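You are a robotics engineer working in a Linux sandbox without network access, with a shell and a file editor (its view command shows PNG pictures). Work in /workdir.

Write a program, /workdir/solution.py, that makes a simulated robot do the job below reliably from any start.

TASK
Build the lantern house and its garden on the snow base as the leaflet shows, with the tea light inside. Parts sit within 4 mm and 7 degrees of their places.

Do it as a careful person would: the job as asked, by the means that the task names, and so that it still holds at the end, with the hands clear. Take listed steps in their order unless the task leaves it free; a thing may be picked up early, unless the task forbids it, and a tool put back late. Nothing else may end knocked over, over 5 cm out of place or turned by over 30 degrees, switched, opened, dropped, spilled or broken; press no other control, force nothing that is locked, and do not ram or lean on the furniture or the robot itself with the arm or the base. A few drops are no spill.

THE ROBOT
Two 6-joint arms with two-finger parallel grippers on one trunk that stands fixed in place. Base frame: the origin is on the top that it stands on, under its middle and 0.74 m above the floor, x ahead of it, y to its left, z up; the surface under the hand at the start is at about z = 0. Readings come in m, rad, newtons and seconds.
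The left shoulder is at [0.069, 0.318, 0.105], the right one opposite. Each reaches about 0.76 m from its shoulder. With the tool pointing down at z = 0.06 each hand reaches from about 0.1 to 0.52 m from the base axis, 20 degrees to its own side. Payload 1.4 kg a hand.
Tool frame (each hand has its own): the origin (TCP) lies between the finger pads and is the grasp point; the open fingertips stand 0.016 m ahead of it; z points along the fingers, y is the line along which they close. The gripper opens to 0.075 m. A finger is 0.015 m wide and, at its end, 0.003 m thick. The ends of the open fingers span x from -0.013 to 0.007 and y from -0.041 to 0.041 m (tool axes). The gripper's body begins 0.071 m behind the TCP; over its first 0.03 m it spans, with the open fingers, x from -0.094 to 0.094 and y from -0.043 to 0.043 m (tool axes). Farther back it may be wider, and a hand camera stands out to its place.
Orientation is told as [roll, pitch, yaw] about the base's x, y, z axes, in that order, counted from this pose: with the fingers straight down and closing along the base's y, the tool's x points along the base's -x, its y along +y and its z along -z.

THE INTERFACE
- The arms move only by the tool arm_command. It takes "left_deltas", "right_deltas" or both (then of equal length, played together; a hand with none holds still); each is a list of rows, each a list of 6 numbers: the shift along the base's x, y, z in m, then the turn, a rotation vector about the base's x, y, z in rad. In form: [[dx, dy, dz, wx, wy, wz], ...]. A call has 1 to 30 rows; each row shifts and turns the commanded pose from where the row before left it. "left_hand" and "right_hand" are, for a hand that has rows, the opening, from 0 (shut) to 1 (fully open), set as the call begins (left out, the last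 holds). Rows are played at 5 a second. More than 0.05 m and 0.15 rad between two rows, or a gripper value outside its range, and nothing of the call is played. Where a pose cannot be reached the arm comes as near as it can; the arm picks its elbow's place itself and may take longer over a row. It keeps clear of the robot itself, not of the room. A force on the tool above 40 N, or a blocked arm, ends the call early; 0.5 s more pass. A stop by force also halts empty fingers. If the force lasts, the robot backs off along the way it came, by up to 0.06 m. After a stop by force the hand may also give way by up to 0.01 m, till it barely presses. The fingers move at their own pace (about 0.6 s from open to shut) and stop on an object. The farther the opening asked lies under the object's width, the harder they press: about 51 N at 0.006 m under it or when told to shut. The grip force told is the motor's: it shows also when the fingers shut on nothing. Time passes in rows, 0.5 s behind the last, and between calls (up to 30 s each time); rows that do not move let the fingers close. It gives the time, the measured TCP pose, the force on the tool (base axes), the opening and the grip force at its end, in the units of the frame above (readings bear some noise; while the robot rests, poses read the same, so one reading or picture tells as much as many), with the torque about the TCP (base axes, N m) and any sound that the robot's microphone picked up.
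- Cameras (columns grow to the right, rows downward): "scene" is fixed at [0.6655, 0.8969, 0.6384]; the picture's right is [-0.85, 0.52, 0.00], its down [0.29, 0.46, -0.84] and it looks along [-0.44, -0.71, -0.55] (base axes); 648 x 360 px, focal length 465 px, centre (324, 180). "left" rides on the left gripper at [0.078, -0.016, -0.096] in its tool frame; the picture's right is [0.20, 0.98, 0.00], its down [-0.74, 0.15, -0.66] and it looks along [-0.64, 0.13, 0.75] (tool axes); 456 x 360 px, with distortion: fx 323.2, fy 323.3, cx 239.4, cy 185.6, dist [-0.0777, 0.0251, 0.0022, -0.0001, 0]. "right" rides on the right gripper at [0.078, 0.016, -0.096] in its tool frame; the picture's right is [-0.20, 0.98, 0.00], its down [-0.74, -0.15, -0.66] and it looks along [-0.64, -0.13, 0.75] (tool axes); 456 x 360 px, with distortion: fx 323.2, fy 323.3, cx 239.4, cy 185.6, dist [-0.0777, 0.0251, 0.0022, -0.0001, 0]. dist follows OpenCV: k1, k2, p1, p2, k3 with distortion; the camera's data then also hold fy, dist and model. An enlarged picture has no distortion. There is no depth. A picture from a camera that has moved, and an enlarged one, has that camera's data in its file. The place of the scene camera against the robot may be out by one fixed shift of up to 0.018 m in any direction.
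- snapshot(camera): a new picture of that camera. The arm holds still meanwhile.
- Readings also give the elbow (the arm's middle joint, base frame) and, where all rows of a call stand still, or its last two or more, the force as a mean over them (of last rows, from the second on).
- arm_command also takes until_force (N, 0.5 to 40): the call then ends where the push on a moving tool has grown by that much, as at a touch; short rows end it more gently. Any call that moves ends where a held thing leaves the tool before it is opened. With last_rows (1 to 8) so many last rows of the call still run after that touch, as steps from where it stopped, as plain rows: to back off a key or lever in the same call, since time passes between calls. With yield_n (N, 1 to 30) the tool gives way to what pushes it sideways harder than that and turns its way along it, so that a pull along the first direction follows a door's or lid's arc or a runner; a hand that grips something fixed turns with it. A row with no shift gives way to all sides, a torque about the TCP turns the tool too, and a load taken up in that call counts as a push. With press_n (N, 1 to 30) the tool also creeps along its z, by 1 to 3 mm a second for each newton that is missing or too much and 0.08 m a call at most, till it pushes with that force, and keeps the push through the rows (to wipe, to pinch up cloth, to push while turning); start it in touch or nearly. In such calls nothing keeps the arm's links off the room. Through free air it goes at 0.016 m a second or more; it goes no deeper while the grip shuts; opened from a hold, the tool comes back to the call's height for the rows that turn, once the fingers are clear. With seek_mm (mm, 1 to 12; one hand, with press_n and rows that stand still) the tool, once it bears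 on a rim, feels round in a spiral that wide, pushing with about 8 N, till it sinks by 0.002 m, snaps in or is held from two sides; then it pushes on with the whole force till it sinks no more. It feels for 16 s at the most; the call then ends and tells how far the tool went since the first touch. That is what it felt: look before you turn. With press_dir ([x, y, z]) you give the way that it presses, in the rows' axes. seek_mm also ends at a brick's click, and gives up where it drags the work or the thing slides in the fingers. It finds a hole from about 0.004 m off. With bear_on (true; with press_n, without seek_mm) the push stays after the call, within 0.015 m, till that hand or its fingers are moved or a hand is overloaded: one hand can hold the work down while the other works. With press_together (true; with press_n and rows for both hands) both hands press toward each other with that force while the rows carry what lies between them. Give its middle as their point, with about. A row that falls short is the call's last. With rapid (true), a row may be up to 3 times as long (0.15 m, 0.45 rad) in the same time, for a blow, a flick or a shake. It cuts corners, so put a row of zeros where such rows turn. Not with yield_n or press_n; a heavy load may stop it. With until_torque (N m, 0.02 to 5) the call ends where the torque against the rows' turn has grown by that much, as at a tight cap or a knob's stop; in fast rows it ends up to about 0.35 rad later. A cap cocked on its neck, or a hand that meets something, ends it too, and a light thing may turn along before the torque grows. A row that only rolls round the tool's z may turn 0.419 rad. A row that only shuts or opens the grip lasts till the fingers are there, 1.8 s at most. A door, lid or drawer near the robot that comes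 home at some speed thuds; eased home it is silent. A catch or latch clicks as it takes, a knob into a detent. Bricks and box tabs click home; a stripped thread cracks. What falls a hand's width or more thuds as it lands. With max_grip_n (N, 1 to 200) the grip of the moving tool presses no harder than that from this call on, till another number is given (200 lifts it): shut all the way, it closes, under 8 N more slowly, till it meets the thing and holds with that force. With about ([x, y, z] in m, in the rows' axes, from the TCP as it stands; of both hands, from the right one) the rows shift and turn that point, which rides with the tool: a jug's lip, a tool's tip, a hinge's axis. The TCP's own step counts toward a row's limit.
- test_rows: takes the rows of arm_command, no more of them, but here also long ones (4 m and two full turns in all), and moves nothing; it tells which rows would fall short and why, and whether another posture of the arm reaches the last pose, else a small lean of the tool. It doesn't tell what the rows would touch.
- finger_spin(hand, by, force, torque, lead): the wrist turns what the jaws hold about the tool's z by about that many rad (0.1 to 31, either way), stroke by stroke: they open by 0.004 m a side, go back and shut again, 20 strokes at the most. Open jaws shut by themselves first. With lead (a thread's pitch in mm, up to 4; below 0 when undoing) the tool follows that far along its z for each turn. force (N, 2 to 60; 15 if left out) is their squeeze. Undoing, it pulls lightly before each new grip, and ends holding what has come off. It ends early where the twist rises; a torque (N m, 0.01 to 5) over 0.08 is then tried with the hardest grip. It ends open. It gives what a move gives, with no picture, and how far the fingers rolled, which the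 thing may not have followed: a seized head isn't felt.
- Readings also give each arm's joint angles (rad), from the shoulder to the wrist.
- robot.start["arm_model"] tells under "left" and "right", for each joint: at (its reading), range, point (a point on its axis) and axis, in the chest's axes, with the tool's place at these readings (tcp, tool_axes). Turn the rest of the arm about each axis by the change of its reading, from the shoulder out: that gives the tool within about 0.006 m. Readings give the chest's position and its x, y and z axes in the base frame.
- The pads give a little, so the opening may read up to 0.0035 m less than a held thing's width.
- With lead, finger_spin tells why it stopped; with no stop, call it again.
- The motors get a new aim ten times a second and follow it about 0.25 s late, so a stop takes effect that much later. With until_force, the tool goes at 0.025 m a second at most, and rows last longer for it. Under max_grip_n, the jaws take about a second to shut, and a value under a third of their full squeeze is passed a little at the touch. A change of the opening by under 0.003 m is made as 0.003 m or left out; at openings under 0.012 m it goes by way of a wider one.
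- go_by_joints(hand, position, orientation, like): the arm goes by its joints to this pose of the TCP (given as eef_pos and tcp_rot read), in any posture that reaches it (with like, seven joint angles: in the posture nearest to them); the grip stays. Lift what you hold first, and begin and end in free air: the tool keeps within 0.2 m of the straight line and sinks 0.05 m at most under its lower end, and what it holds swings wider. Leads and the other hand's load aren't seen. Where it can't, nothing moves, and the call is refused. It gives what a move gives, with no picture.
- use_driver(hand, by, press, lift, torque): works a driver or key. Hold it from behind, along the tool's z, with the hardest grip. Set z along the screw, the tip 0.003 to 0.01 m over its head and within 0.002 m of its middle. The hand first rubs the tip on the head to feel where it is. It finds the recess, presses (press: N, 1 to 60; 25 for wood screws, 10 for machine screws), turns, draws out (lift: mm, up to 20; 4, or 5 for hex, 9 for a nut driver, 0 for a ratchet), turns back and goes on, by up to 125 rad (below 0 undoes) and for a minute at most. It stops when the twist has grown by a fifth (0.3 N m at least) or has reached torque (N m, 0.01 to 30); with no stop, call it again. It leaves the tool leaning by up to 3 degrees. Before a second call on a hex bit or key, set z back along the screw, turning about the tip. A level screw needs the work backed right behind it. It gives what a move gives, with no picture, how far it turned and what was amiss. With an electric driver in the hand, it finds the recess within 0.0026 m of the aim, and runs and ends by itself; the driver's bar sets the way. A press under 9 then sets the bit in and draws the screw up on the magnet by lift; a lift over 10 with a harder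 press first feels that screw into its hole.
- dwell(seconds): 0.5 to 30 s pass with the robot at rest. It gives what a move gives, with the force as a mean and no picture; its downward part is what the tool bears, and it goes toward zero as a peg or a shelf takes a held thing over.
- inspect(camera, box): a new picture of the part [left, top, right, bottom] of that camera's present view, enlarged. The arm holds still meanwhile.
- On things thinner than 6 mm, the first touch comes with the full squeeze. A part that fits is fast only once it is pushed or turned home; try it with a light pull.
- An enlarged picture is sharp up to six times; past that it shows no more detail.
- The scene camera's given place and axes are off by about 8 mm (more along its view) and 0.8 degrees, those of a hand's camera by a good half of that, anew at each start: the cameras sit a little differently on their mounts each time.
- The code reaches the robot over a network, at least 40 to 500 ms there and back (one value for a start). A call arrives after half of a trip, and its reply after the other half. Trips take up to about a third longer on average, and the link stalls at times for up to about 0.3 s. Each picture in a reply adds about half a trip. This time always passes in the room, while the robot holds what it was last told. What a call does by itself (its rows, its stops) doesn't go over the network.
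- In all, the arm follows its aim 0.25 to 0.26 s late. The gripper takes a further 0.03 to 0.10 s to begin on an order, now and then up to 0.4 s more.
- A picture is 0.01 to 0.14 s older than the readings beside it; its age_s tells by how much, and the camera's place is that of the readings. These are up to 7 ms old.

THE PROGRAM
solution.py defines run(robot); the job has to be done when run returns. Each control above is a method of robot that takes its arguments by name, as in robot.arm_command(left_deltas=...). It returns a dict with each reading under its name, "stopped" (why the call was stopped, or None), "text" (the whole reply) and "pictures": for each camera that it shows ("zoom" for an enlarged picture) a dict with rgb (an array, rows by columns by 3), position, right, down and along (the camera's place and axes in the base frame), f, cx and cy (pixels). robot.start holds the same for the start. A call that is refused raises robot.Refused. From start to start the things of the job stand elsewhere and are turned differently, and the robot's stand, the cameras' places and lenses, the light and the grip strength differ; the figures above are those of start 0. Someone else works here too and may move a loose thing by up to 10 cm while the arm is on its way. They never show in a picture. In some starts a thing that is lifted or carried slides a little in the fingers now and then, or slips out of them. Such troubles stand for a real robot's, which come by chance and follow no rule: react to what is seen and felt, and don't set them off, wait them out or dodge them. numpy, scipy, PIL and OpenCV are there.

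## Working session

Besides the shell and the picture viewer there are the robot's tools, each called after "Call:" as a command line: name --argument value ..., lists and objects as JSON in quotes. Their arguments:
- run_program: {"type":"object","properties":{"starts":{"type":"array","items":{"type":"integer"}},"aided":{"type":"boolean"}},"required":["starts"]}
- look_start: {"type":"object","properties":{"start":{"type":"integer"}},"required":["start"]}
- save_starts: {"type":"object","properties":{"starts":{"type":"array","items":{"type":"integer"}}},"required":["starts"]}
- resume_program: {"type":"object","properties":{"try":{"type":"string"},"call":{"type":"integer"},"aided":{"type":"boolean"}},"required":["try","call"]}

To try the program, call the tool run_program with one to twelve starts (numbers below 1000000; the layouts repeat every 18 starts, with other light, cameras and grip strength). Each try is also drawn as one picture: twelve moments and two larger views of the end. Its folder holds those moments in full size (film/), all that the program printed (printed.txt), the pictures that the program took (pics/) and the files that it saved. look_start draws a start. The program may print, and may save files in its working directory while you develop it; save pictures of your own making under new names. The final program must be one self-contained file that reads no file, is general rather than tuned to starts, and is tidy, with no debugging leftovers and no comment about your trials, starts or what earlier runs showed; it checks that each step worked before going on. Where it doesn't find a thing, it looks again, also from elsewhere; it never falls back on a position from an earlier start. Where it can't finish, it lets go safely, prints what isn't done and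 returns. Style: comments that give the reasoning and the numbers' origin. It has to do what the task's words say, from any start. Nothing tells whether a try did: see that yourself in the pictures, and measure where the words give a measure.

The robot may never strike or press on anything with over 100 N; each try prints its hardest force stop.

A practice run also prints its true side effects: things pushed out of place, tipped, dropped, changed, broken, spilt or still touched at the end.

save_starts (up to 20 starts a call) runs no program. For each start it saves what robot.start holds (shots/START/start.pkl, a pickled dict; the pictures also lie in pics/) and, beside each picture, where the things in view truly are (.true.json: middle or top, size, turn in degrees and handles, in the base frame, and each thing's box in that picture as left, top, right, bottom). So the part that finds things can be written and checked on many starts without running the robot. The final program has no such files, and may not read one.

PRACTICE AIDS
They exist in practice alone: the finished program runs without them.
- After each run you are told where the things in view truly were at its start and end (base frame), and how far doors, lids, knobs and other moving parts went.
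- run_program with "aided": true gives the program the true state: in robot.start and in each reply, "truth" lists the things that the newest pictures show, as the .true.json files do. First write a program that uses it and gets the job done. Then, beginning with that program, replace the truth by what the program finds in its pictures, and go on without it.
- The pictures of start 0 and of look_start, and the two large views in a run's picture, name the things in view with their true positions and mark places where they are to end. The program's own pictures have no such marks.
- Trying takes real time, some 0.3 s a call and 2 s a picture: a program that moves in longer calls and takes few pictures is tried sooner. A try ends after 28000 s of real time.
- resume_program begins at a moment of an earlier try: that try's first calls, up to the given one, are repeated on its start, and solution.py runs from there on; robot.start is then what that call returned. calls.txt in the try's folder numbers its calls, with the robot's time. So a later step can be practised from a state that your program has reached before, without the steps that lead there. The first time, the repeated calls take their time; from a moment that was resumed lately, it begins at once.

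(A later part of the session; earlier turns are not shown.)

```bash
cd /workdir; cat src/j_job.py
```

```text
# ---------------------------------------------------------------- seating a part

# A chamfer of 1.2 mm leads a tab or peg in, and the hand lands to about 0.7 mm. A picture tells a seat's place as well
# as that across the line of sight, but worse along it, so the other arm watches from the side. Then the part is dabbed
# onto its seat, each time where the mouth is now likeliest to be, till it sinks.
LEAD_IN, TOUCH = 1.2 * MM, 0.6 * MM
DAB_HEIGHT, DAB_DEPTH = 4 * MM, 5.5 * MM                 # the arm gives 2 mm a newton, so a dab that misses presses with 2 N


def blur(shot, fit, frame, doubt):
    """The covariance, about the frame, of a fitted pose, or the given doubt where there is no fit.

    An outline that is a little off changes the size, and so the distance that the thing seems to have."""
    if not fit:
        return np.diag((doubt * UNITS) ** 2)
    line = place_of(shot.pose) - place_of(frame)
    share = EDGE_BIAS / min(0.06, norm(np.ptp(fit.outlines[0].points, axis=0)) / 2)
    bias = block_diag(spread_about(line, share * norm(line), EDGE_BIAS), spread_about(line, share / 2, share * 2))
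    return spread_in(frame, fit.spread, fit.frame) + bias


class Seating:
    """Brings an arm's load onto its target. Places are those of the load's foot, counted from the middle of the seat's mouth."""

    def __init__(self, job, arm, guise):
        self.job, self.arm, self.thing, self.seat, self.guise = job, arm, arm.load, arm.load.target, guise
        self.bottom = -self.seat.depth * EZ
        self.watcher, self.side_on_host = None, None     # the other arm, and its camera's pose against the seat's board
        self.spread = None                               # the covariance of the foot's place
        self.nudge = np.zeros(3)                         # makes up for what the dabs have been landing off

    def tool(self, foot):
        return self.seat.pose @ pose(p=foot - self.bottom) @ self.guise @ inv(self.thing.on_host)

    def foot(self, tool=None):
        """The foot's place now, or with the tool at another pose."""
        return place_of(inv(self.seat.pose) @ (self.thing.pose if tool is None else tool @ self.thing.on_host)) + self.bottom

    def post_watcher(self):
        """Send the other arm where it sees much of the part and of the seat."""
        job, thing, host, other = self.job, self.thing, self.seat.host, self.job.other(self.arm)
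        poised = self.tool(DAB_HEIGHT * EZ)
        rim = apply(host.pose, host.body.edges[:, 0])
        rim = rim[np.argsort(norm(rim - place_of(self.seat.pose)))[:120:4]]
        screens = job.bodies([thing, host]) + self.arm.as_obstacles(0, self.arm.reach(poised)[0])
        points, worth = np.vstack([rim, apply(poised @ thing.on_host, thing.body.dots)]), np.r_[[0.05] * len(rim), [0.06] * len(thing.body.dots)]
        if job.watch(other, points, worth, poised, self.arm.mount, screens):
            self.watcher = other

    def sight_seat(self, shot, side):
        """Move the seat to where the own camera sees it, and the watcher's camera to match. Gives both fits."""
        job, host, mouth = self.job, self.seat.host, pose(p=place_of(self.seat.pose))
        own = job.track(host.root, shot, FLAT, mouth, rider=host)
        if self.side_on_host is not None:
            side.pose = host.root.pose @ self.side_on_host
        other = side and job.anchor(host.root, side, OTHER_ARM if self.side_on_host is None else STILL, mouth, 0.5, rider=host)
        if not (own or other) and False in (own, other):
            host.root.lose()
            raise Trouble(f"the {host.root.name} is not where it was")
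        if other:
            self.side_on_host = inv(host.root.pose) @ side.pose
        return (job.track(host, shot, SEATED), side and job.anchor(host, side, SEATED)) if host.host else (own, other)

    def sight(self, doubts=HELD):
        """See where the part is against its seat, and how well that is known. Tells whether any camera saw it.

        The own camera sees a plate edge on, so it seeks a large slide only where the watcher does not show it."""
        job, thing, host = self.job, self.thing, self.seat.host
        frame, tool = pose(p=place_of(thing.pose)), self.arm.pose if thing.host is self.arm else None
        shot = job.look(self.arm)
        side = self.watcher and job.look(self.watcher, apply(thing.pose, thing.body.middle[None] / 2)[0], 0.05 + 0.6 * thing.body.radius)
        own_seat, side_seat = self.sight_seat(shot, side) if host else (None, None)
        other = side_seat and job.fit(thing, side, SIDELONG[:len(doubts)], least=0.5)
        slid = [moved(thing.pose, step_in(tool, thing.pose, other.pose) * SLIDING, tool)] if other and tool is not None else []
        own = job.track(thing, shot, doubts[:1] if other else doubts, tool, hints=slid)
        part_spread, seat_spread = blur(shot, own, frame, SIDELONG[0]), blur(shot, own_seat, frame, FLAT[0])
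        spread = part_spread + seat_spread
        if other:                                            # a Kalman step, shared out between the part and its seat
            weight = np.linalg.inv(spread + blur(side, side_seat, frame, None) + blur(side, other, frame, None))
            apart = step_in(frame, thing.pose, other.pose)
            T = moved(thing.pose, part_spread @ weight @ apart, frame)
            host.root.pose = moved(host.root.pose, -seat_spread @ weight @ apart * [1, 1, 1, 0, 0, 1], frame)
            thing.pose = T
            print("   fused", (spread @ weight @ apart / UNITS).round(1), ((apart - spread @ weight @ apart) / UNITS).round(1), round(np.sqrt(apart @ weight @ apart), 1))
            spread = (spread - spread @ weight @ spread) * max(1, apart @ weight @ apart / 6)
        self.spread = self.seat.pose[:3, :3].T @ spread[:3, :3] @ self.seat.pose[:3, :3]
        job.robot.compare(self)
        return bool(own or other)

    def may_be_home(self, slack):
        """Whether the last look lets the foot be within about `slack` of the seat's bottom."""
        miss = self.foot() - self.bottom
        return miss @ np.linalg.solve(4 * self.spread + slack ** 2 * np.eye(3), miss) < 1

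    def approach(self):
        """Go over the seat, and again if the pictures from there show it elsewhere."""
        self.job.park(self.job.other(self.arm))
        if self.seat.host:
            self.seat.host.root.level()
        for attempt in range(3):
            above = raised(self.arm, self.tool(self.bottom), self.seat.aside)
            if attempt and norm(place_of(above) - place_of(self.arm.pose)) < 8 * MM:
                break
            self.job.travel(self.arm, self.arm.reach(above)[0], rest=2)
            if self.seat.host and not attempt:
                self.post_watcher()
            self.sight()

    def poise(self, place):
        tool = self.tool(place + DAB_HEIGHT * EZ + self.seat.own_aside / 4)
        self.arm.follow([tool], 0.004)
        self.arm.settle(tool, place_of(self.thing.on_host), 1.2 * MM)
        self.sight()

    def lower(self, place, heights, angles, firm=0):
        """Rock the part through these heights over the place. It is expected to bear from the height `firm` down."""
        pivot, presses = place_of(self.thing.on_host), np.clip(firm - heights, 0, DAB_DEPTH)[:, None]
        sideways = self.arm.downward(pivot) @ self.seat.pose[:3, :3] * LEVEL
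        self.arm.follow(rocking(self.tool(place + heights[:, None] * EZ + presses * sideways), pivot, angles), 0.004)

    def dab(self, aim, depth):
        """Touch down at the aim. The next dab makes up for half of this one's error, but does not fight an obstacle."""
        self.lower(aim + self.nudge, np.r_[[DAB_HEIGHT] * 4, np.linspace(DAB_HEIGHT, -depth, 7), [-depth] * 5],
                   [14, 11, 8, 4, 0, 0, 0, 0, 12, 14, 14, 12, 9, 5, 0, 0])
        self.nudge = np.clip(self.nudge + (aim - self.foot()) * LEVEL / 2, -1.5 * MM, 1.5 * MM)
        print("   dab", (aim / MM).round(1), (self.foot() / MM).round(1), self.arm.force)
        return self.foot()

    def lay(self):
        """Nothing guides a part that is only laid down, and the roof could slide along its ridge: it has to land right."""
        aim = np.zeros(3)
        for _ in range(6):
            self.poise(aim)
            landed = self.dab(aim, 0.7 * DAB_DEPTH)
            if self.seat.host is None:                       # any place on the table will do
                return True
            if landed[2] < aim[2] - 0.5 * DAB_DEPTH:
                aim[2] = landed[2]
            elif self.sight() and norm(self.foot() * [1, 0.5, 0.3]) < 1.5 * MM:
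                return True

    def likeliest_mouth(self, misses):
        """Where to dab next, given the tool poses that were asked for and reached by the dabs that did not sink.

        The height at which they were stopped tells where along a line of sight the mouth is."""
        mouths = RANDOM.standard_t(3, (3000, 3)) @ np.linalg.cholesky(self.spread + TOUCH ** 2 * np.eye(3)).T
        odds = np.ones(len(mouths))
        if misses:
            feet = self.foot(np.array(misses))
            near = np.exp(-(norm(mouths[:, None, None, :2] - feet[..., :2]) / LEAD_IN) ** 4)
            odds = (1 - near * [0.4, 0.8]).prod((1, 2)) / (1 + ((mouths[:, 2] - np.percentile(feet[:, 1, 2], 70)) / TOUCH) ** 2) ** 1.5
        gains = np.exp(-(cdist(mouths[:600, :2], mouths[:, :2]) / LEAD_IN) ** 2) @ odds
        return np.r_[mouths[gains.argmax(), :2], np.average(mouths[:, 2], weights=odds)]

    def press_on(self, aim, place):
        """Press deeper at this place for as long as the part gives way. Tells whether it has sunk into something."""
        depth, before = self.seat.depth, aim[2]
        for pressed in np.arange(2 * DAB_DEPTH, depth + DAB_DEPTH + 2 * MM, DAB_DEPTH):
            if self.foot()[2] > before - LEAD_IN:
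                break
            before = self.foot()[2]
            heights = -np.minimum(pressed - np.r_[3.6, 1.8, [0] * 6] * MM, depth + 4 * MM)
            self.lower(np.r_[place[:2], aim[2]], heights, [10, 12, 14, 12, 9, 5, 0, 0], -depth)
            print("     on", (self.foot() / MM).round(1), self.arm.force)
        return self.foot()[2] < aim[2] - 0.6 * depth

    def insert(self):
        """Dab till the part sinks, and see that it has sunk into its seat. A host that stands on the base itself, the roof or
        the snowman, may move with each dab: it is looked at each time, and dragged back."""
        host = self.seat.host
        wobbly, aim, misses = host.host is not None, np.zeros(3), []
        for count in range(20):
            if wobbly or count % 5 == 0:
                self.poise(aim)
            if not count:
                first_place = place_of(host.on_host @ self.seat.on_host)
            aim = self.likeliest_mouth(misses)
            landed = self.dab(aim, DAB_DEPTH)
            misses.append([self.tool(aim), self.arm.pose])
            sunk = self.press_on(aim, aim if wobbly else landed)
            if sunk:
                self.sight(HELD[:1]) or self.sight()
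                sunk = self.may_be_home(3.5 * MM)
                print("   home", sunk, ((self.foot() - self.bottom) / MM).round(1), self.arm.force)
            on_base = host.on_host @ self.seat.on_host
            drift = (place_of(on_base) - first_place) @ on_base[:3, :3] * LEVEL
            if wobbly and norm(drift) > 1.5 * MM:
                print("     back", (drift / MM).round(1))
                self.lower(self.foot() - drift, np.full(6, -3 * MM), [10, 12, 9, 5, 0, 0])
            if sunk:
                return True
            if self.foot()[2] < aim[2] - 2 * LEAD_IN:
                self.arm.follow([self.tool(np.r_[self.foot()[:2], aim[2] + DAB_HEIGHT])], 0.003)

    def sits(self):
        """Whether the part, once let go, is on its seat, with a margin against the 4 mm and 7 degrees allowed."""
        seen, miss = self.sight(SEATED), self.thing.miss(self.seat)
        print("   sits", seen, self.may_be_home(2.7 * MM), (miss / UNITS).round(1))
        if not (seen and self.may_be_home(2.7 * MM)) or norm(miss[3:5]) > 4.5 * DEG:
            return False
        if self.thing.has_face and self.seat is self.thing.home:
            self.job.sight_face(self.thing)
            if abs(self.thing.miss(self.seat)[5]) > 4 * DEG:
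                return False
        self.thing.on_host = self.seat.on_host @ (np.eye(4) if self.seat is self.thing.home else self.guise)
        return True


# ---------------------------------------------------------------- building

FRONT = -EY


class Job(Scene):
    def __init__(self, robot):
        super().__init__(robot)
        self.parts = [thing for thing in self.things.values() if thing.grips]
        self.undone = list(self.parts)

    def spare_seats(self, thing):
        """Free seats that fit the thing, then free places on the table. There it is not stood on a tab or peg.

        The table's edges are not known, but it surely reaches from one thing on it to another."""
        others = [t for t in self.things.values() if t.placed and t is not thing]
        places = np.array([place_of(t.pose) for t in others if t.grips])
        seats = [seat for seat in thing.spares if norm(places - place_of(seat.pose)).min() > 0.015]
        feet = [arm_foot(hand) for hand in HANDS]
        fixed = [(MAST, np.eye(4), 0.03), (STAND, self.leaflet.pose, 0.03)] + [(FOOT, foot_pose(hand), 0.03) for hand in HANDS]
        for rest in thing.rests[bool(thing.spares):]:
            ends, (share, yaw, luck) = RANDOM.choice([place_of(t.pose) for t in others] + feet, (2, 1000)), RANDOM.random((3, 1000))
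            x, y, _ = (ends[0] + share[:, None] * (ends[1] - ends[0])).T
            poses = standing(x, y, 0, 2 * np.pi * yaw) @ pose(p=-apply(rest, thing.body.middle[None])[0] * LEVEL) @ rest
            room = clearance(apply(poses, thing.body.dots), np.zeros(len(thing.body.dots)), fixed + self.bodies([thing]), 0.07)
            prices = 0.05 * cdist(place_of(poses), feet).max(1) + 0.02 * luck - room
            seats += [Seat(None, poses[k]) for k in np.argsort(prices) if room[k] > 0.02][:24]
        return seats

    def holds_on(self, thing):
        return {arm: Holds(arm, thing, self.obstacles(arm, [thing], alone=True)) for arm in self.arms}

    def ways_home(self, thing, holds, taking):
        """Given what it costs the arms to take each hold: rows of the prices in all, the arm, and the seat that it goes to.

        Where it is dear to go straight home, the thing may be left on a spare seat, from which either arm can take it anew."""
        ways = [(prices + holds[arm].leaving(thing.home), arm, thing.home) for arm, prices in taking.items()]
        if min(prices.min() for prices, _, _ in ways) > 2 * RELAY:
            for seat in (seat for seat in self.spare_seats(thing) if tilt_of(seat.pose) < 1):
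                onward = RELAY + min((each.leaving(seat) + each.leaving(thing.home)).min() for each in holds.values())
                ways += [(prices + holds[arm].leaving(seat) + onward, arm, seat) for arm, prices in taking.items()]
        return ways

    def plan(self, thing, arms):
        """The cheapest arm and hold (tool pose in the thing, width) with which to take the thing. Sets its target.

        A hand that picks up a fallen thing would meet the table in standing it up, so the thing is to change hands."""
        holds = self.holds_on(thing)
        taking = {arm: holds[arm].prices_at(thing.pose) for arm in arms}
        ways = self.ways_home(thing, holds, taking) if tilt_of(thing.pose) < 1 else []
        for arm in [] if ways else arms:
            onward = np.min([way[0] for way in self.ways_home(thing, holds, {self.other(arm): 0})], 0)
            ways.append((holds[arm].passing(taking[arm], holds[self.other(arm)], onward), arm, None))
        prices, arm, thing.target = min(ways, key=lambda way: way[0].min())
        for k in cheapest(prices, 1):
            print("  plan", arm.hand, round(prices[k], 1), k[0] // len(LEANS), round(LEANS[k[0] % len(LEANS)] / DEG), "RELAY" * (thing.target is not thing.home))
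            return arm, holds[arm].tools[k], holds[arm].widths[k[0]]
        raise Trouble(f"there is no hold on the {thing.name}")

    def plan_passing(self, giver):
        """The other arm's hold on the giver's load, its width, the seat that it goes to, and the giver's joint angles."""
        thing, taker, holds = giver.load, self.other(giver), self.holds_on(giver.load)
        ways = self.ways_home(thing, holds, {taker: 0})
        prices = holds[taker].beside(np.min([way[0] for way in ways], 0), giver, inv(thing.on_host), giver.load_width)
        for k in cheapest(prices, 12):
            q = meeting(holds[giver], holds[taker], holds[taker].tools[k])
            if q is not None:
                print("  plan", taker.hand, round(prices[k], 1), k[0] // len(LEANS), round(LEANS[k[0] % len(LEANS)] / DEG), "PASS", min(ways, key=lambda way: way[0][k])[2] is thing.home)
                return holds[taker].tools[k], holds[taker].widths[k[0]], min(ways, key=lambda way: way[0][k])[2], q
        raise Trouble(f"the {thing.name} cannot be handed over as it is held")

    def sight(self, thing, shot, doubts=LOOSE):
        """Make sure of a thing that is to be taken and, at first sight, of the board that it stands in."""
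        if not shot:
            raise Trouble(f"there is no view of the {thing.name}")
        if thing.host and doubts is LOOSE and self.track(thing.root, shot, FLAT) is False:
            thing.root.lose()
            raise Trouble(f"the {thing.root.name} is not where it was")
        if not self.track(thing, shot, doubts, least=0.4 if doubts is LOOSE else 0.3):
            thing.lose()
            raise Trouble(f"the {thing.name} is not where it was")

    def sight_face(self, thing):
        """Find which way the snowman looks, from his likeliest front. A turn that hides his face scores nothing, and
        one that expects it where it is not scores less."""
        turns, scores = turn(2, np.arange(360) * DEG), np.zeros(360)
        for _ in range(4):
            shot = self.look_at(thing, thing.pose, side=FRONT)
            self.sight(thing, shot)
            points = apply(thing.pose @ turns, FACE).reshape(-1, 3)
            plain = [(Body(*thing.body.solids[:-1]), thing.pose, 0), *self.bodies([thing])]
            shown = shot.shows(shot.pixels(points)) & ~hidden(place_of(shot.pose), points, plain)
            like = likeness(sample(shot.tones, shot.pixels(points)).reshape(360, -1, 3), FACE_PAINTS)
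            scores += ((like - 0.25) * shown.reshape(360, -1)).sum(1)
            best = sum(np.roll(scores, k) for k in range(-3, 4)).argmax()
            thing.pose, scores = thing.pose @ turns[best], np.roll(scores, -best)
            print("   face", best, round(yaw_of(thing.pose) / DEG), scores[0].round(1))
            if scores[0] > 2:
                break

    def take(self, thing):
        if thing.has_face and not thing.at_home:
            self.sight_face(thing)
        arm, hold, width = self.plan(thing, self.arms)
        self.sight(thing, self.look_at(thing, thing.pose, arm, arm.reach(backed(arm, thing.pose @ hold))[0]))
        self.park(self.other(arm))
        for _ in range(3):
            arm, hold, width = self.plan(thing, [arm])
            arm.set_gap(width + SPARE, 1)
            planned = thing.pose @ hold
            self.travel(arm, arm.reach(backed(arm, planned))[0], rest=2)
            self.sight(thing, self.look(arm), JUST_SEEN)
            if norm(place_of(thing.pose @ hold) - place_of(planned)) < 5 * MM:
                return self.lift(arm, self.grasp(arm, thing, hold, width))
        raise Trouble(f"the {thing.name} does not stay put")

    def grasp(self, arm, thing, hold, width):
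        """Come in along the fingers and shut them. Gives the tool's pose."""
        tool = thing.pose @ hold
        try:
            arm.follow([backed(arm, tool, share) for share in (1, 0.8, 0.6, 0.45, 0.3, 0.2, 0.1, 0.05)], 0.004)
            if arm.settle(tool, FINGERTIP, 1.3 * MM) > 3 * MM:
                raise Trouble(f"the fingers do not get around the {thing.name}")
            off = step_between(np.eye(4), inv(tool) @ arm.pose)
            arm.set_gap(0, 6, max_grip_n=thing.squeeze)
            print("  grip", (off * np.repeat([1 / MM, 1 / DEG], 3)).round(1), "gap", round(arm.gap / MM, 1), width / MM)
            if not arm.holds(width):
                raise Trouble(f"the fingers missed the {thing.name}")
        except Trouble:
            self.let_go(arm, width)
            raise
        thing.host, thing.on_host = arm, inv(hold @ stepped(np.eye(4), off * SLIDING))
        arm.load, arm.load_width = thing, width
        return tool

    def hand_over(self, giver):
        """Pass the load to the other hand. The arms do not quite agree on places, so the taker looks from two sides first."""
        thing, taker = giver.load, self.other(giver)
        self.park(taker)
        self.track(thing, self.look(giver), HELD, giver.pose)
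        hold, width, target, q = self.plan_passing(giver)
        self.travel(giver, q, rest=2)
        self.track(thing, self.look(giver), HELD, giver.pose)
        held, dots = thing.on_host, apply(thing.pose, thing.body.dots)
        try:
            taker.set_gap(width + SPARE, 1)
            self.watch(taker, dots, np.full(len(dots), 0.1), thing.pose @ hold, taker.mount, giver.as_obstacles(0))
            self.track(thing, self.look(taker, dots.mean(0), 0.05 + thing.body.radius), OFFERED)
            self.travel(taker, taker.reach(backed(taker, thing.pose @ hold))[0], rest=2)
            if not self.track(thing, self.look(taker), (LOOSE[0], OFFERED[1]), least=0.3):
                raise Trouble(f"the {thing.name} is not where it is held out")
            self.grasp(taker, thing, hold, width)
        except Trouble:
            thing.on_host = held
            raise
        thing.target = target
        self.let_go(giver, giver.load_width)

    def lift(self, arm, tool):
        clear = shift(z=LIFT) @ tool
        arm.follow([clear, *line(clear, raised(arm, tool), 0.008, 0.04)], 0.004)

    def let_go(self, arm, width):
        """Stop pushing, open the fingers where they are, and draw them back."""
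        tool = arm.pose
        arm.follow([tool] * 2, 0.004)
        arm.set_gap(width + SPARE, 3)
        arm.load = None
        arm.follow([backed(arm, tool, share) for share in (0.1, 0.2, 0.3, 0.45, 0.6, 0.8, 1, 1)])

    def best_guise(self, arm, seat):
        """The turn in which the arm's load is best left on the seat, or None if the arm cannot leave it there."""
        thing = arm.load
        lenient = [(body, T, margin - 3 * MM) for body, T, margin in self.obstacles(arm, alone=True)]
        prices = station_prices(arm, thing, seat.pose, (seat.pose @ thing.guises @ inv(thing.on_host))[None],
                                np.array([arm.load_width]), turning_prices(thing, seat), lenient, seat.aside)[0]
        return thing.guises[prices.argmin()] if np.isfinite(prices.min()) else None

    def set_down(self, arm, seats):
        """Leave the arm's load on the first of these seats that it can reach as it is held. Tells whether it sits there."""
        thing = arm.load
        for thing.target in seats:
            guise = self.best_guise(arm, thing.target)
            if guise is not None:
                break
        else:
            raise Trouble(f"the {thing.name} cannot be set down as it is held")
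        seating = Seating(self, arm, guise)
        seating.approach()
        mark(self, "over " + thing.name)
        try:
            if not (seating.insert() if thing.target.depth else seating.lay()):
                raise Trouble(f"the {thing.name} does not go into its place")
        except Trouble:
            self.lift(arm, arm.pose)
            raise
        self.let_go(arm, arm.load_width)
        thing.put(thing.target.host, thing.target.pose @ guise)
        return seating.sits()

    def install(self, thing):
        """Bring the thing home, whatever befalls it on the way. If it will not go in as it is held, it is set down elsewhere."""
        failures = 0
        for arm in self.arms:
            arm.refused.clear()
        for _ in range(10):
            try:
                del self.shots[:-1]                          # older pictures no longer show the table as it is
                self.take_stock()
                if thing.host not in self.arms:
                    self.take(thing)
                if thing.target is None and failures < 3:
                    self.hand_over(thing.host)
                spares, target = self.spare_seats(thing), [thing.target] * bool(thing.target)
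                sits = self.set_down(thing.host, target + spares if failures < 2 else spares + target)
                if sits and thing.target is thing.home:
                    return
                failures = 0
            except Trouble as trouble:
                print(f"{trouble}; trying again")
                failures = (failures + (not self.missing())) * (thing.host in self.arms)
                self.check_loads()
        raise Trouble(f"the {thing.name} does not get into its place")

    def check_loads(self):
        for arm in self.arms:
            if arm.load and not arm.holds(arm.load_width):
                arm.load.lose()
                arm.load = None

    def seems_placed(self, thing, shot):
        """Whether a picture, anchored on the base, shows the part within its tolerance; None if it shows too little."""
        fit = self.fit(thing, shot, SEATED)
        if not fit:
            return fit
        miss = step_in(thing.pose @ pose(p=thing.body.middle), thing.pose, fit.pose)
        print("   check", thing.name, (miss / UNITS).round(1))
        return bool(norm(miss[:3]) < 3.5 * MM and norm(miss[3:5]) < 6 * DEG)

    def strays(self):
        """The parts that later steps have put out of place. All are seen from two sides, and doubtful ones twice from near by."""
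        def anchored_look(thing, side):
            shot = self.look_at(thing, thing.pose, side=side)
            return shot and self.anchor(self.base, shot, OTHER_ARM, pose(p=place_of(thing.pose))) and shot

        overviews = [anchored_look(self.base, side) for side in (FRONT + EX, FRONT - EX)]
        strays = []
        for thing in self.parts[1:]:                         # the tea light is shut in
            if False in [self.seems_placed(thing, shot) for shot in overviews if shot]:
                shots = [anchored_look(thing, side) for side in (EX, -EX)]
                verdicts = [self.seems_placed(thing, shot) for shot in shots if shot]
                strays += [thing] * (False in verdicts and True not in verdicts)
        return strays

    def build(self):
        if not self.base.found:
            self.survey()
        for _ in range(3):
            while self.undone:
                mark(self, self.undone[0].name)
                self.install(self.undone[0])
                self.robot.judge(self, self.undone[0])
                self.undone.pop(0)
            mark(self, "end")
            strays = self.strays()
            self.undone = [thing for thing in self.parts if thing in strays or thing.host in strays]
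            if not self.undone:
                return
            if self.parts.index(self.undone[0]) <= self.parts.index(self.things["roof"]):
                break                                        # these cannot be taken out without pulling the house down
        raise Trouble("parts have come out of place")

    def retire(self):
        """Set down what a hand still holds, and draw both arms back."""
        self.check_loads()
        for arm in self.arms:
            for step in (lambda: arm.load and self.set_down(arm, self.spare_seats(arm.load)), lambda: self.park(arm)):
                try:
                    step()
                except Trouble as trouble:
                    print(trouble)


def run(robot):
    job = Job(robot)
    try:
        job.build()
        print("The lantern house and its garden are built.")
    except (Trouble, robot.Refused) as trouble:
        print(f"Stopped, as {trouble}. Not done: {', '.join(thing.name for thing in job.undone)}.")
    job.retire()
```

```bash
cd /workdir; cat src/h_scene.py
```

```text
# ---------------------------------------------------------------- finding the things

# Joint angles after the first. Surveying, the camera looks down from 0.49 m and the hand stays within 0.21 m of the foot.
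SURVEYING = [-0.70, 1.62, 1.44, 1.05, 1.85]
PARKED = [-0.25, 0.75, 0.35, 1.57, 0.0]
SWEEP_END, SWEEP_STEP = 40 * DEG, 35 * DEG
# Big and plain things come first, so that they are not mistaken for the small ones.
SEARCH_ORDER = ("base", "rack", "garden block", "roof", "red gable", "left wall", "right wall", "white gable", "tall tree",
                "small tree", "tea light", "snowman", "chimney", "star", "fence", "hat")

# Doubts: how far something usually is, and at worst, from where it is thought (mm along, then degrees about, x, y and z).
# They are the misses that the arms' fitted errors leave, and the play of the parts.
UNITS = np.repeat([MM, DEG], 3)
FLAT = [3, 3, 1.5, 0.3, 0.3, 0.7], [10, 10, 2, 0.4, 0.4, 4]                      # a board that lies on the table
OTHER_ARM = [4, 4, 3, 0.5, 0.5, 0.7], [10, 10, 6, 1, 1, 2]                       # the same, seen by the other arm
STILL = [1.5, 1.5, 1, 0.2, 0.2, 0.5], FLAT[1]                                    # the same, seen again from the same place
LOOSE = [3, 3, 1.5, 0.7, 0.7, 3], [6, 6, 2, 4, 4, 10]                            # a part that is to be taken
JUST_SEEN = [1.5, 1.5, 1, 0.5, 0.5, 1], LOOSE[1]
SEATED = [1.5, 1.5, 1, 0.7, 0.7, 0.7], [3, 3, 4, 4, 4, 4]                        # a part against the base
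SIDELONG = [3, 3, 3, 2, 2, 1], [6, 6, 6, 8, 8, 4]                                # a part that one camera has seen
OFFERED = [5, 5, 5, 1.5, 1.5, 1.5], [12, 12, 12, 4, 4, 4]                        # a part in the other hand
SLID = [4, 1, 4, 2, 7, 2], [9, 1, 9, 2, 25, 2]                                   # a part in the fingers, in the tool's axes
HELD = [1.5, 0.4, 1.5, 0.8, 0.8, 0.5], *SLID
SLIDING = [1, 0, 1, 0, 1, 0]                                                     # the ways in which it can move there


class Scene:
    """What is known of the table, and the looks that find it out."""

    def __init__(self, robot):
        self.arms = [Arm(robot, hand) for hand in HANDS]
        self.things = kit()
        self.base, self.leaflet = self.things["base"], self.things["leaflet"]
        self.shots, self.sightings = [], []
        self.parking = {arm: np.r_[max(arm.q[0], 0), PARKED] for arm in self.arms}
        for arm in self.arms:
            self.sightings += Shot(arm, robot.start["pictures"][arm.hand]).sight_fingers()

    def other(self, arm):
        return self.arms[arm is self.arms[0]]

    def bodies(self, but=()):
        return [(t.body, t.pose, 0) for t in self.things.values() if t.placed and t not in but]

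    def borne(self, thing):
        """What the thing bears, and where each is in its frame."""
        direct = {t: t.on_host for t in self.things.values() if t.host is thing}
        return {**direct, **{top: T @ on for t, T in direct.items() for top, on in self.borne(t).items()}}

    def whole(self, thing, parts):
        """The shape of the thing with these of the parts that it bears."""
        pieces = [piece for t, T in self.borne(thing).items() if t in parts for piece in t.body.pieces_at(T)]
        return Body(*thing.body.pieces, *pieces) if pieces else thing.body

    def obstacles(self, arm, but=(), alone=False):
        """Everything that this arm must keep clear of; `alone`, once the other is parked.

        The room's wall is right behind the leaflet."""
        other = self.other(arm)
        fixed = [(MAST, np.eye(4), 0), (FOOT, foot_pose(other.hand), 0), *UNSEEN,
                 *other.as_obstacles(0.015, self.parking[other] if alone else None)]
        if self.leaflet.found:
            fixed.append((WALL, self.leaflet.pose @ spot(0, 290, 0), 0))
        return [(body, T, margin + arm.doubt) for body, T, margin in fixed + self.bodies([arm.load, *but])]

    def travel(self, arm, goal, but=(), rest=1):
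        rows = route(arm, arm.q, goal, self.obstacles(arm, but), arm.gap, arm.cargo())
        if rows is None:
            raise Trouble(f"the {arm.hand} arm finds no free way")
        arm.play(rows, rest)

    def park(self, arm):
        if np.abs(arm.q - self.parking[arm]).max() > 0.15:
            self.travel(arm, self.parking[arm], rest=0)

    def look(self, arm, *window):
        shot = arm.look(*window)
        fixed = [(MAST, np.eye(4))] + [(FOOT, foot_pose(hand)) for hand in HANDS]
        lumps = [apply(T, lump) for body, T in fixed for lump in body.lumps]
        shot.robot_lumps = lumps + arm.lumps() + self.other(arm).lumps()
        if self.base.found:
            top = apply(self.base.pose, self.base.body.top)
            shot.balance(top[~hidden(place_of(shot.pose), top, self.bodies([self.base]))])
        self.shots.append(shot)
        return shot

    def go_to_any(self, arm, postures):
        """Go to the first of these postures that the arm can get to, and tell whether there was one."""
        for q in postures[:3]:
            rows = route(arm, arm.q, q, self.obstacles(arm), arm.gap, arm.cargo())
            if rows is not None:
                arm.play(rows, rest=2)
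                return True

    def look_from(self, arm, postures, *window):
        self.park(self.other(arm))
        return self.go_to_any(arm, postures) and self.look(arm, *window)

    def watch(self, arm, points, worth, tool, mount, screens):
        """Send an arm where it sees these points, each of its own worth, across the line of sight of the camera on this
        tool and best along that tool's closing line. Tells whether it got there."""
        q, shown, lines = viewpoints(arm, points, (0.25, 0.75), self.obstacles(arm) + self.other(arm).as_obstacles(0.035), screens)
        own = unit(place_of(tool @ mount) - points.mean(0))
        prices = norm(lines) - shown @ worth - np.abs(unit(lines) @ tool[:3, 1]) + 2 * (unit(lines) @ own) ** 2
        if not len(q): print("  nowatch", arm.hand)
        else: k = prices.argmin();print("  watch", len(q), shown[k, :30].mean().round(2), shown[k, 30:].mean().round(2), norm(lines[k]).round(2), (unit(lines[k]) @ tool[:3, :3]).round(2), (unit(lines[k]) @ own).round(2))
        return self.go_to_any(arm, q[np.argsort(prices)])

    def first_sweep(self):
        """Nothing is known yet, so each arm draws in over its foot and only turns from there towards the middle."""
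        for arm in self.arms:
            q = arm.q
            rise = inverse(arm.hand, stepped(arm.pose, np.r_[0.03 * EZ, turn(2, -SIDE[arm.hand] * q[0])[:3, :3] @ EY * -0.12]))[0]
            arm.play(paced(arm.hand, dense([q, rise, [q[0], -0.5, 1.6, 1.3, *q[4:]], [q[0], *SURVEYING]])))
        for arm in self.arms:
            start = arm.q[0]
            for swing in np.linspace(start, SWEEP_END, int(np.ceil((SWEEP_END - start) / SWEEP_STEP)) + 1):
                arm.play(paced(arm.hand, dense([arm.q, [swing, *SURVEYING]])), rest=2)
                self.look(arm)
            arm.play(paced(arm.hand, dense([arm.q, [self.parking[arm][0], *SURVEYING], self.parking[arm]])), rest=0)

    def within_reach(self, poses):
        x, y, z = place_of(poses).T
        return (x > -0.15) & (np.hypot(x - arm_foot("left")[0], np.maximum(np.abs(y) - arm_foot("left")[1], 0)) < 0.68)

    def sight_base(self, shot):
        """Find the base in one picture, however the camera may point, and keep what that tells about the arm."""
        def possible(T):
            near = norm(place_of(T) - place_of(self.base.pose)) < 0.12 if self.base.found else self.within_reach(T)
            return near & (np.abs(T[:, 2, 3]) < 0.06) & (tilt_of(T) < 0.15)

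        poses = refine([shot], self.base, guesses([shot], self.base.body, self.base.rests, 3000), possible, 0.07, 3)[0]
        starts = [T @ guise for T in poses for guise in self.base.guises] + [self.base.pose] * self.base.found
        fits = [Fit(self.base.body, T, [shot], [0.03] * 3 + [0.1] * 3, shot.pose, (16, 10, 7, 6, 4, 3, 2)) for T in starts]
        fit = max(fits, key=Fit.merit, default=None)
        if fit and fit.support > 0.75 and fit.count > 170:
            self.sightings.append(Sighting(shot.arm, shot, fit, inverse(shot.arm.hand, shot.reading)[0]))
            self.base.pose = calibrate(self.arms, self.sightings, self.base.pose if self.base.found else fit.pose)
            for each in self.shots:
                each.locate()

    def sighted(self, arm):
        return [s.q for s in self.sightings if s.arm is arm and s.q is not None]

    def calibrate_arm(self, arm, wanted=4):
        """Look at the base from postures that differ as much as may be."""
        wanted += len(self.sighted(arm))
        for _ in range(8):
            points = apply(self.base.pose, self.base.body.top[::3])
            q, shown = views(arm, points, self.obstacles(arm), (0.22, 0.55))
            novelty = cdist(q, np.reshape(self.sighted(arm) + [arm.q], (-1, 6))).min(1)
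            shot = self.look_from(arm, q[np.argsort(-np.minimum(shown.mean(1), 0.7) * 6 - np.minimum(novelty, 2))])
            if shot:
                self.sight_base(shot)
            if len(self.sighted(arm)) >= wanted:
                arm.doubt = 0
                return

    def search(self, thing, shots, possible):
        """The likeliest pose of a thing that rests on the table, with what it bears, and how well the pictures bear it out."""
        borne = self.borne(thing)
        for shot in shots:
            shot.known = shot.table.copy()
            shot.explain(shot.robot_lumps, (BLACK, SLATE, WHITE))
            for t in self.things.values():
                if t.found and t is not thing and t not in borne:
                    shot.explain([apply(t.pose, lump) for lump in t.body.lumps], None if t.printed else t.body.paints)
        sought = Thing(thing.name, self.whole(thing, borne), guises=2) if borne else thing
        poses = refine(shots, sought, guesses(shots, sought.body, sought.rests, 3000), possible, keep=3)[0]
        if len(sought.guises) == 2 > len(sought.turns):
            poses = (poses[:2, None] @ sought.guises).reshape(-1, 4, 4)
        best = None, 0
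        for T in poses:
            fit = Fit(sought.body, T, shots, [0.02, 0.02, 0.002, 0.01, 0.01, 0.2], reaches=(8, 6, 4, 3), obstacles=self.bodies([thing, *borne]))
            score = fit.support * agreement(shots, sought.body, fit.pose[None], 0.1 * sought.body.radius)[0]
            if score > best[1]:
                best = fit.pose, score
        return best

    def look_at(self, thing, T, arm=None, towards=None, side=np.zeros(3)):
        """A slanting picture of the thing if it has pose T, from near by or else enlarged.

        If it may be, it is taken by the given arm, not far from its posture `towards`, and from the thing's given side."""
        near = np.array([0.17, 0.27]) + 1.3 * thing.body.radius
        for arms, distances in (([arm] if arm else self.arms, near), (self.arms, (near[0], 0.7))):
            options = []
            for each in arms:
                screens = self.bodies([thing, *self.borne(thing), each.load])
                q, shown, lines = viewpoints(each, apply(T, thing.body.dots), distances, self.obstacles(each, alone=True), screens)
                shown = shown.mean(1)
                way = norm((q - (towards if each is arm else each.q)) * JOINT_LEVER)
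                prices = (way + 2 * np.abs(unit(lines)[:, 2] - 0.8) - 2 * shown - 2 * unit(lines) @ T[:3, :3] @ side
                          + norm(lines) + bool(each.load))
                options += [(price, each, posture) for price, posture in zip(prices[shown > 0.3], q[shown > 0.3])]
            for _, each, posture in sorted(options, key=lambda option: option[0])[:4]:
                shot = self.look_from(each, [posture], apply(T, thing.body.middle[None])[0], thing.body.radius + 0.08)
                if shot:
                    return shot

    def find(self, thing):
        """Search the pictures, and make sure of the best guess from near by."""
        guess, score = self.search(thing, self.shots, self.within_reach)
        shot = score > 0.02 and self.look_at(thing, guess)
        if shot:
            s0 = score
            T, score = self.search(thing, [shot], lambda T: norm(place_of(T) - place_of(guess)) < thing.body.radius + 0.03)
            print("find", thing.name, round(s0, 2), round(score, 2), T is not None and (place_of(T) - place_of(guess)).round(3))
            if score > 0.12:
                thing.put(None, T)
        return thing.found

    def missing(self):
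        return [thing for thing in map(self.things.get, SEARCH_ORDER) if thing.root is thing and not thing.found]

    def take_stock(self):
        """Find all that is missing, in the pictures at hand and in as many more as it takes."""
        for thing in self.missing():
            shot = thing.placed and self.look_at(thing, thing.pose)
            if shot and self.track(thing, shot, FLAT, least=0.6):
                thing.lost = False
        for attempt in range(16):
            missing = self.missing()
            if not missing:
                return
            if not any([self.find(thing) for thing in missing]):
                points = self.table_points()
                if missing[0].placed:
                    points = points[norm((points - place_of(missing[0].pose))[:, :2]) < 0.15 + 0.05 * attempt]
                self.look_around(points)
        raise Trouble(f"the {missing[0].name} is nowhere to be seen")

    def find_leaflet(self, shots):
        """It faces the base. Pale walls and floors look much like it, so one search alone may go astray."""
        def possible(T):
            x, y, _ = place_of(inv(T) @ self.base.pose).T
            return self.within_reach(T) & (np.abs(x) < -y)

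        self.leaflet.pose = max((self.search(self.leaflet, shots, possible) for _ in range(4)), key=lambda found: found[1])[0]

    def survey(self):
        self.first_sweep()
        for shot in self.shots:
            self.sight_base(shot)
        if not self.base.found:
            raise Trouble("the base is nowhere to be seen")
        self.find_leaflet([shot for shot in self.shots if self.sighted(shot.arm)])
        for arm in self.arms:
            self.calibrate_arm(arm)
        self.find_leaflet(self.shots)
        if not self.leaflet.found:
            raise Trouble("the leaflet is nowhere to be seen")
        self.take_stock()

    def fit(self, thing, shot, doubts, frame=None, least=0.4, rider=None, hints=()):
        """Fit a thing near where it is thought to be, along with the plates in its slots and another rider, if given.

        Gives False if it is not there, and None if too little of it is in view to say. It is off by about the first of the
        doubts unless a later one clearly explains the picture better; they hold about its foot unless a frame is given."""
        frame = pose(p=place_of(thing.pose)) if frame is None else frame
        roofed = self.things["roof"].host is thing           # the roof may make the walls lean
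        riders = [t for t in self.borne(thing) if t.name in SLOTS and not roofed or t is rider]
        body, screens = self.whole(thing, riders), self.bodies([thing, *riders]) + self.other(shot.arm).as_obstacles(0)
        zoom = np.clip(shot.lens.focal[0] / norm(place_of(shot.pose) - place_of(frame)) / 1600, 1, shot.lens.focal[0] / 300)
        best, enough = None, max(30, 500 * thing.body.radius)
        for doubt, count, good, wider in zip(doubts * UNITS, (3, 9, 9), (0.7, 0.55, 0), (1, 1.7, 2.2)):
            starts = [thing.pose, *hints, *moved(thing.pose, doubt * RANDOM.normal(size=(count, 6)), frame)]
            fit = max((Fit(body, thing.pose, [shot], doubt, frame, (8, 6, 4, 3, 2), screens, T, wider * zoom) for T in starts), key=Fit.merit)
            if best is None or fit.merit() > 1.2 * best.merit():
                best, wide = fit, best is not None
            if best.support > good or best.expected < enough:  # in a sliver, a wide look takes a shadow's edge for the thing's
                break
        fit = best
        d = step_between(np.eye(4), inv(frame) @ fit.pose @ inv(thing.pose) @ frame)
        print("   track", shot.arm.hand[0], thing.name, "WIDE" * wide, round(fit.support, 2), fit.count, (d[:3] / MM).round(1), (d[3:] / DEG).round(1))
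        shot.fits = getattr(shot, "fits", []) + [(t.name, inv(shot.pose) @ fit.pose @ T, fit.support) for t, T in {thing: np.eye(4), **self.borne(thing)}.items() if t is thing or t in riders]
        if best.expected < enough:
            return best if best.support > 0.7 else None
        return best.support > least and best

    def track(self, thing, shot, *args, **options):
        """Move the thing to where the picture shows it."""
        fit = self.fit(thing, shot, *args, **options)
        if fit:
            thing.pose = fit.pose
        return fit

    def anchor(self, thing, shot, *args, **options):
        """Move the picture's camera till it shows the thing where that is thought to be."""
        fit = self.fit(thing, shot, *args, **options)
        if fit:
            shot.pose = thing.pose @ inv(fit.pose) @ shot.pose
        return fit

    def table_points(self):
        """Places on the table, within reach, where a loose thing could stand. The leaflet's stand begins at its foot."""
        x, y = combinations(np.arange(-0.1, 0.72, 0.03), np.arange(-0.69, 0.7, 0.03))
        points = np.stack([x, y, 0.02 + 0 * x], 1)
        taken = UNSEEN + [(WALL, self.leaflet.pose @ spot(0, y, 0), 0) for y in (290, 600)] + [(MAST, np.eye(4), 0)]
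        taken += [(STAND, self.leaflet.pose, 0)] + [(FOOT, foot_pose(hand), 0) for hand in HANDS]
        return points[self.within_reach(pose(p=points)) & (clearance(points[:, None], np.zeros(1), taken) > 0.01)]

    def look_around(self, points):
        """Take the picture that shows most of those points that the pictures at hand show least.

        A point that proved to be hidden is wanted less too, as it may be hidden from everywhere."""
        wanted = np.ones(len(points))
        for shot in self.shots:
            eye = place_of(shot.pose)
            covered = hidden(eye, points + 0.01 * EZ, self.bodies() + [(MAST, np.eye(4), 0)])
            wanted *= 1 - shot.shows(shot.pixels(points)) * np.clip(1.8 - 2.4 * norm(points - eye), 0, 0.9) * (1 - 0.4 * covered)
        options = []
        for arm in self.arms:
            q, shown = views(arm, points, self.obstacles(arm), (0.3, 0.45))
            gain = (shown @ wanted) * (1 if self.shots[-1].arm is arm else 0.8)
            if len(q) and not arm.doubt:
                options.append((gain.max(), arm, q[np.argsort(-gain)]))
        for _, arm, postures in sorted(options, key=lambda option: -option[0]):
            shot = self.look_from(arm, postures)
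            if shot:
                return shot
```

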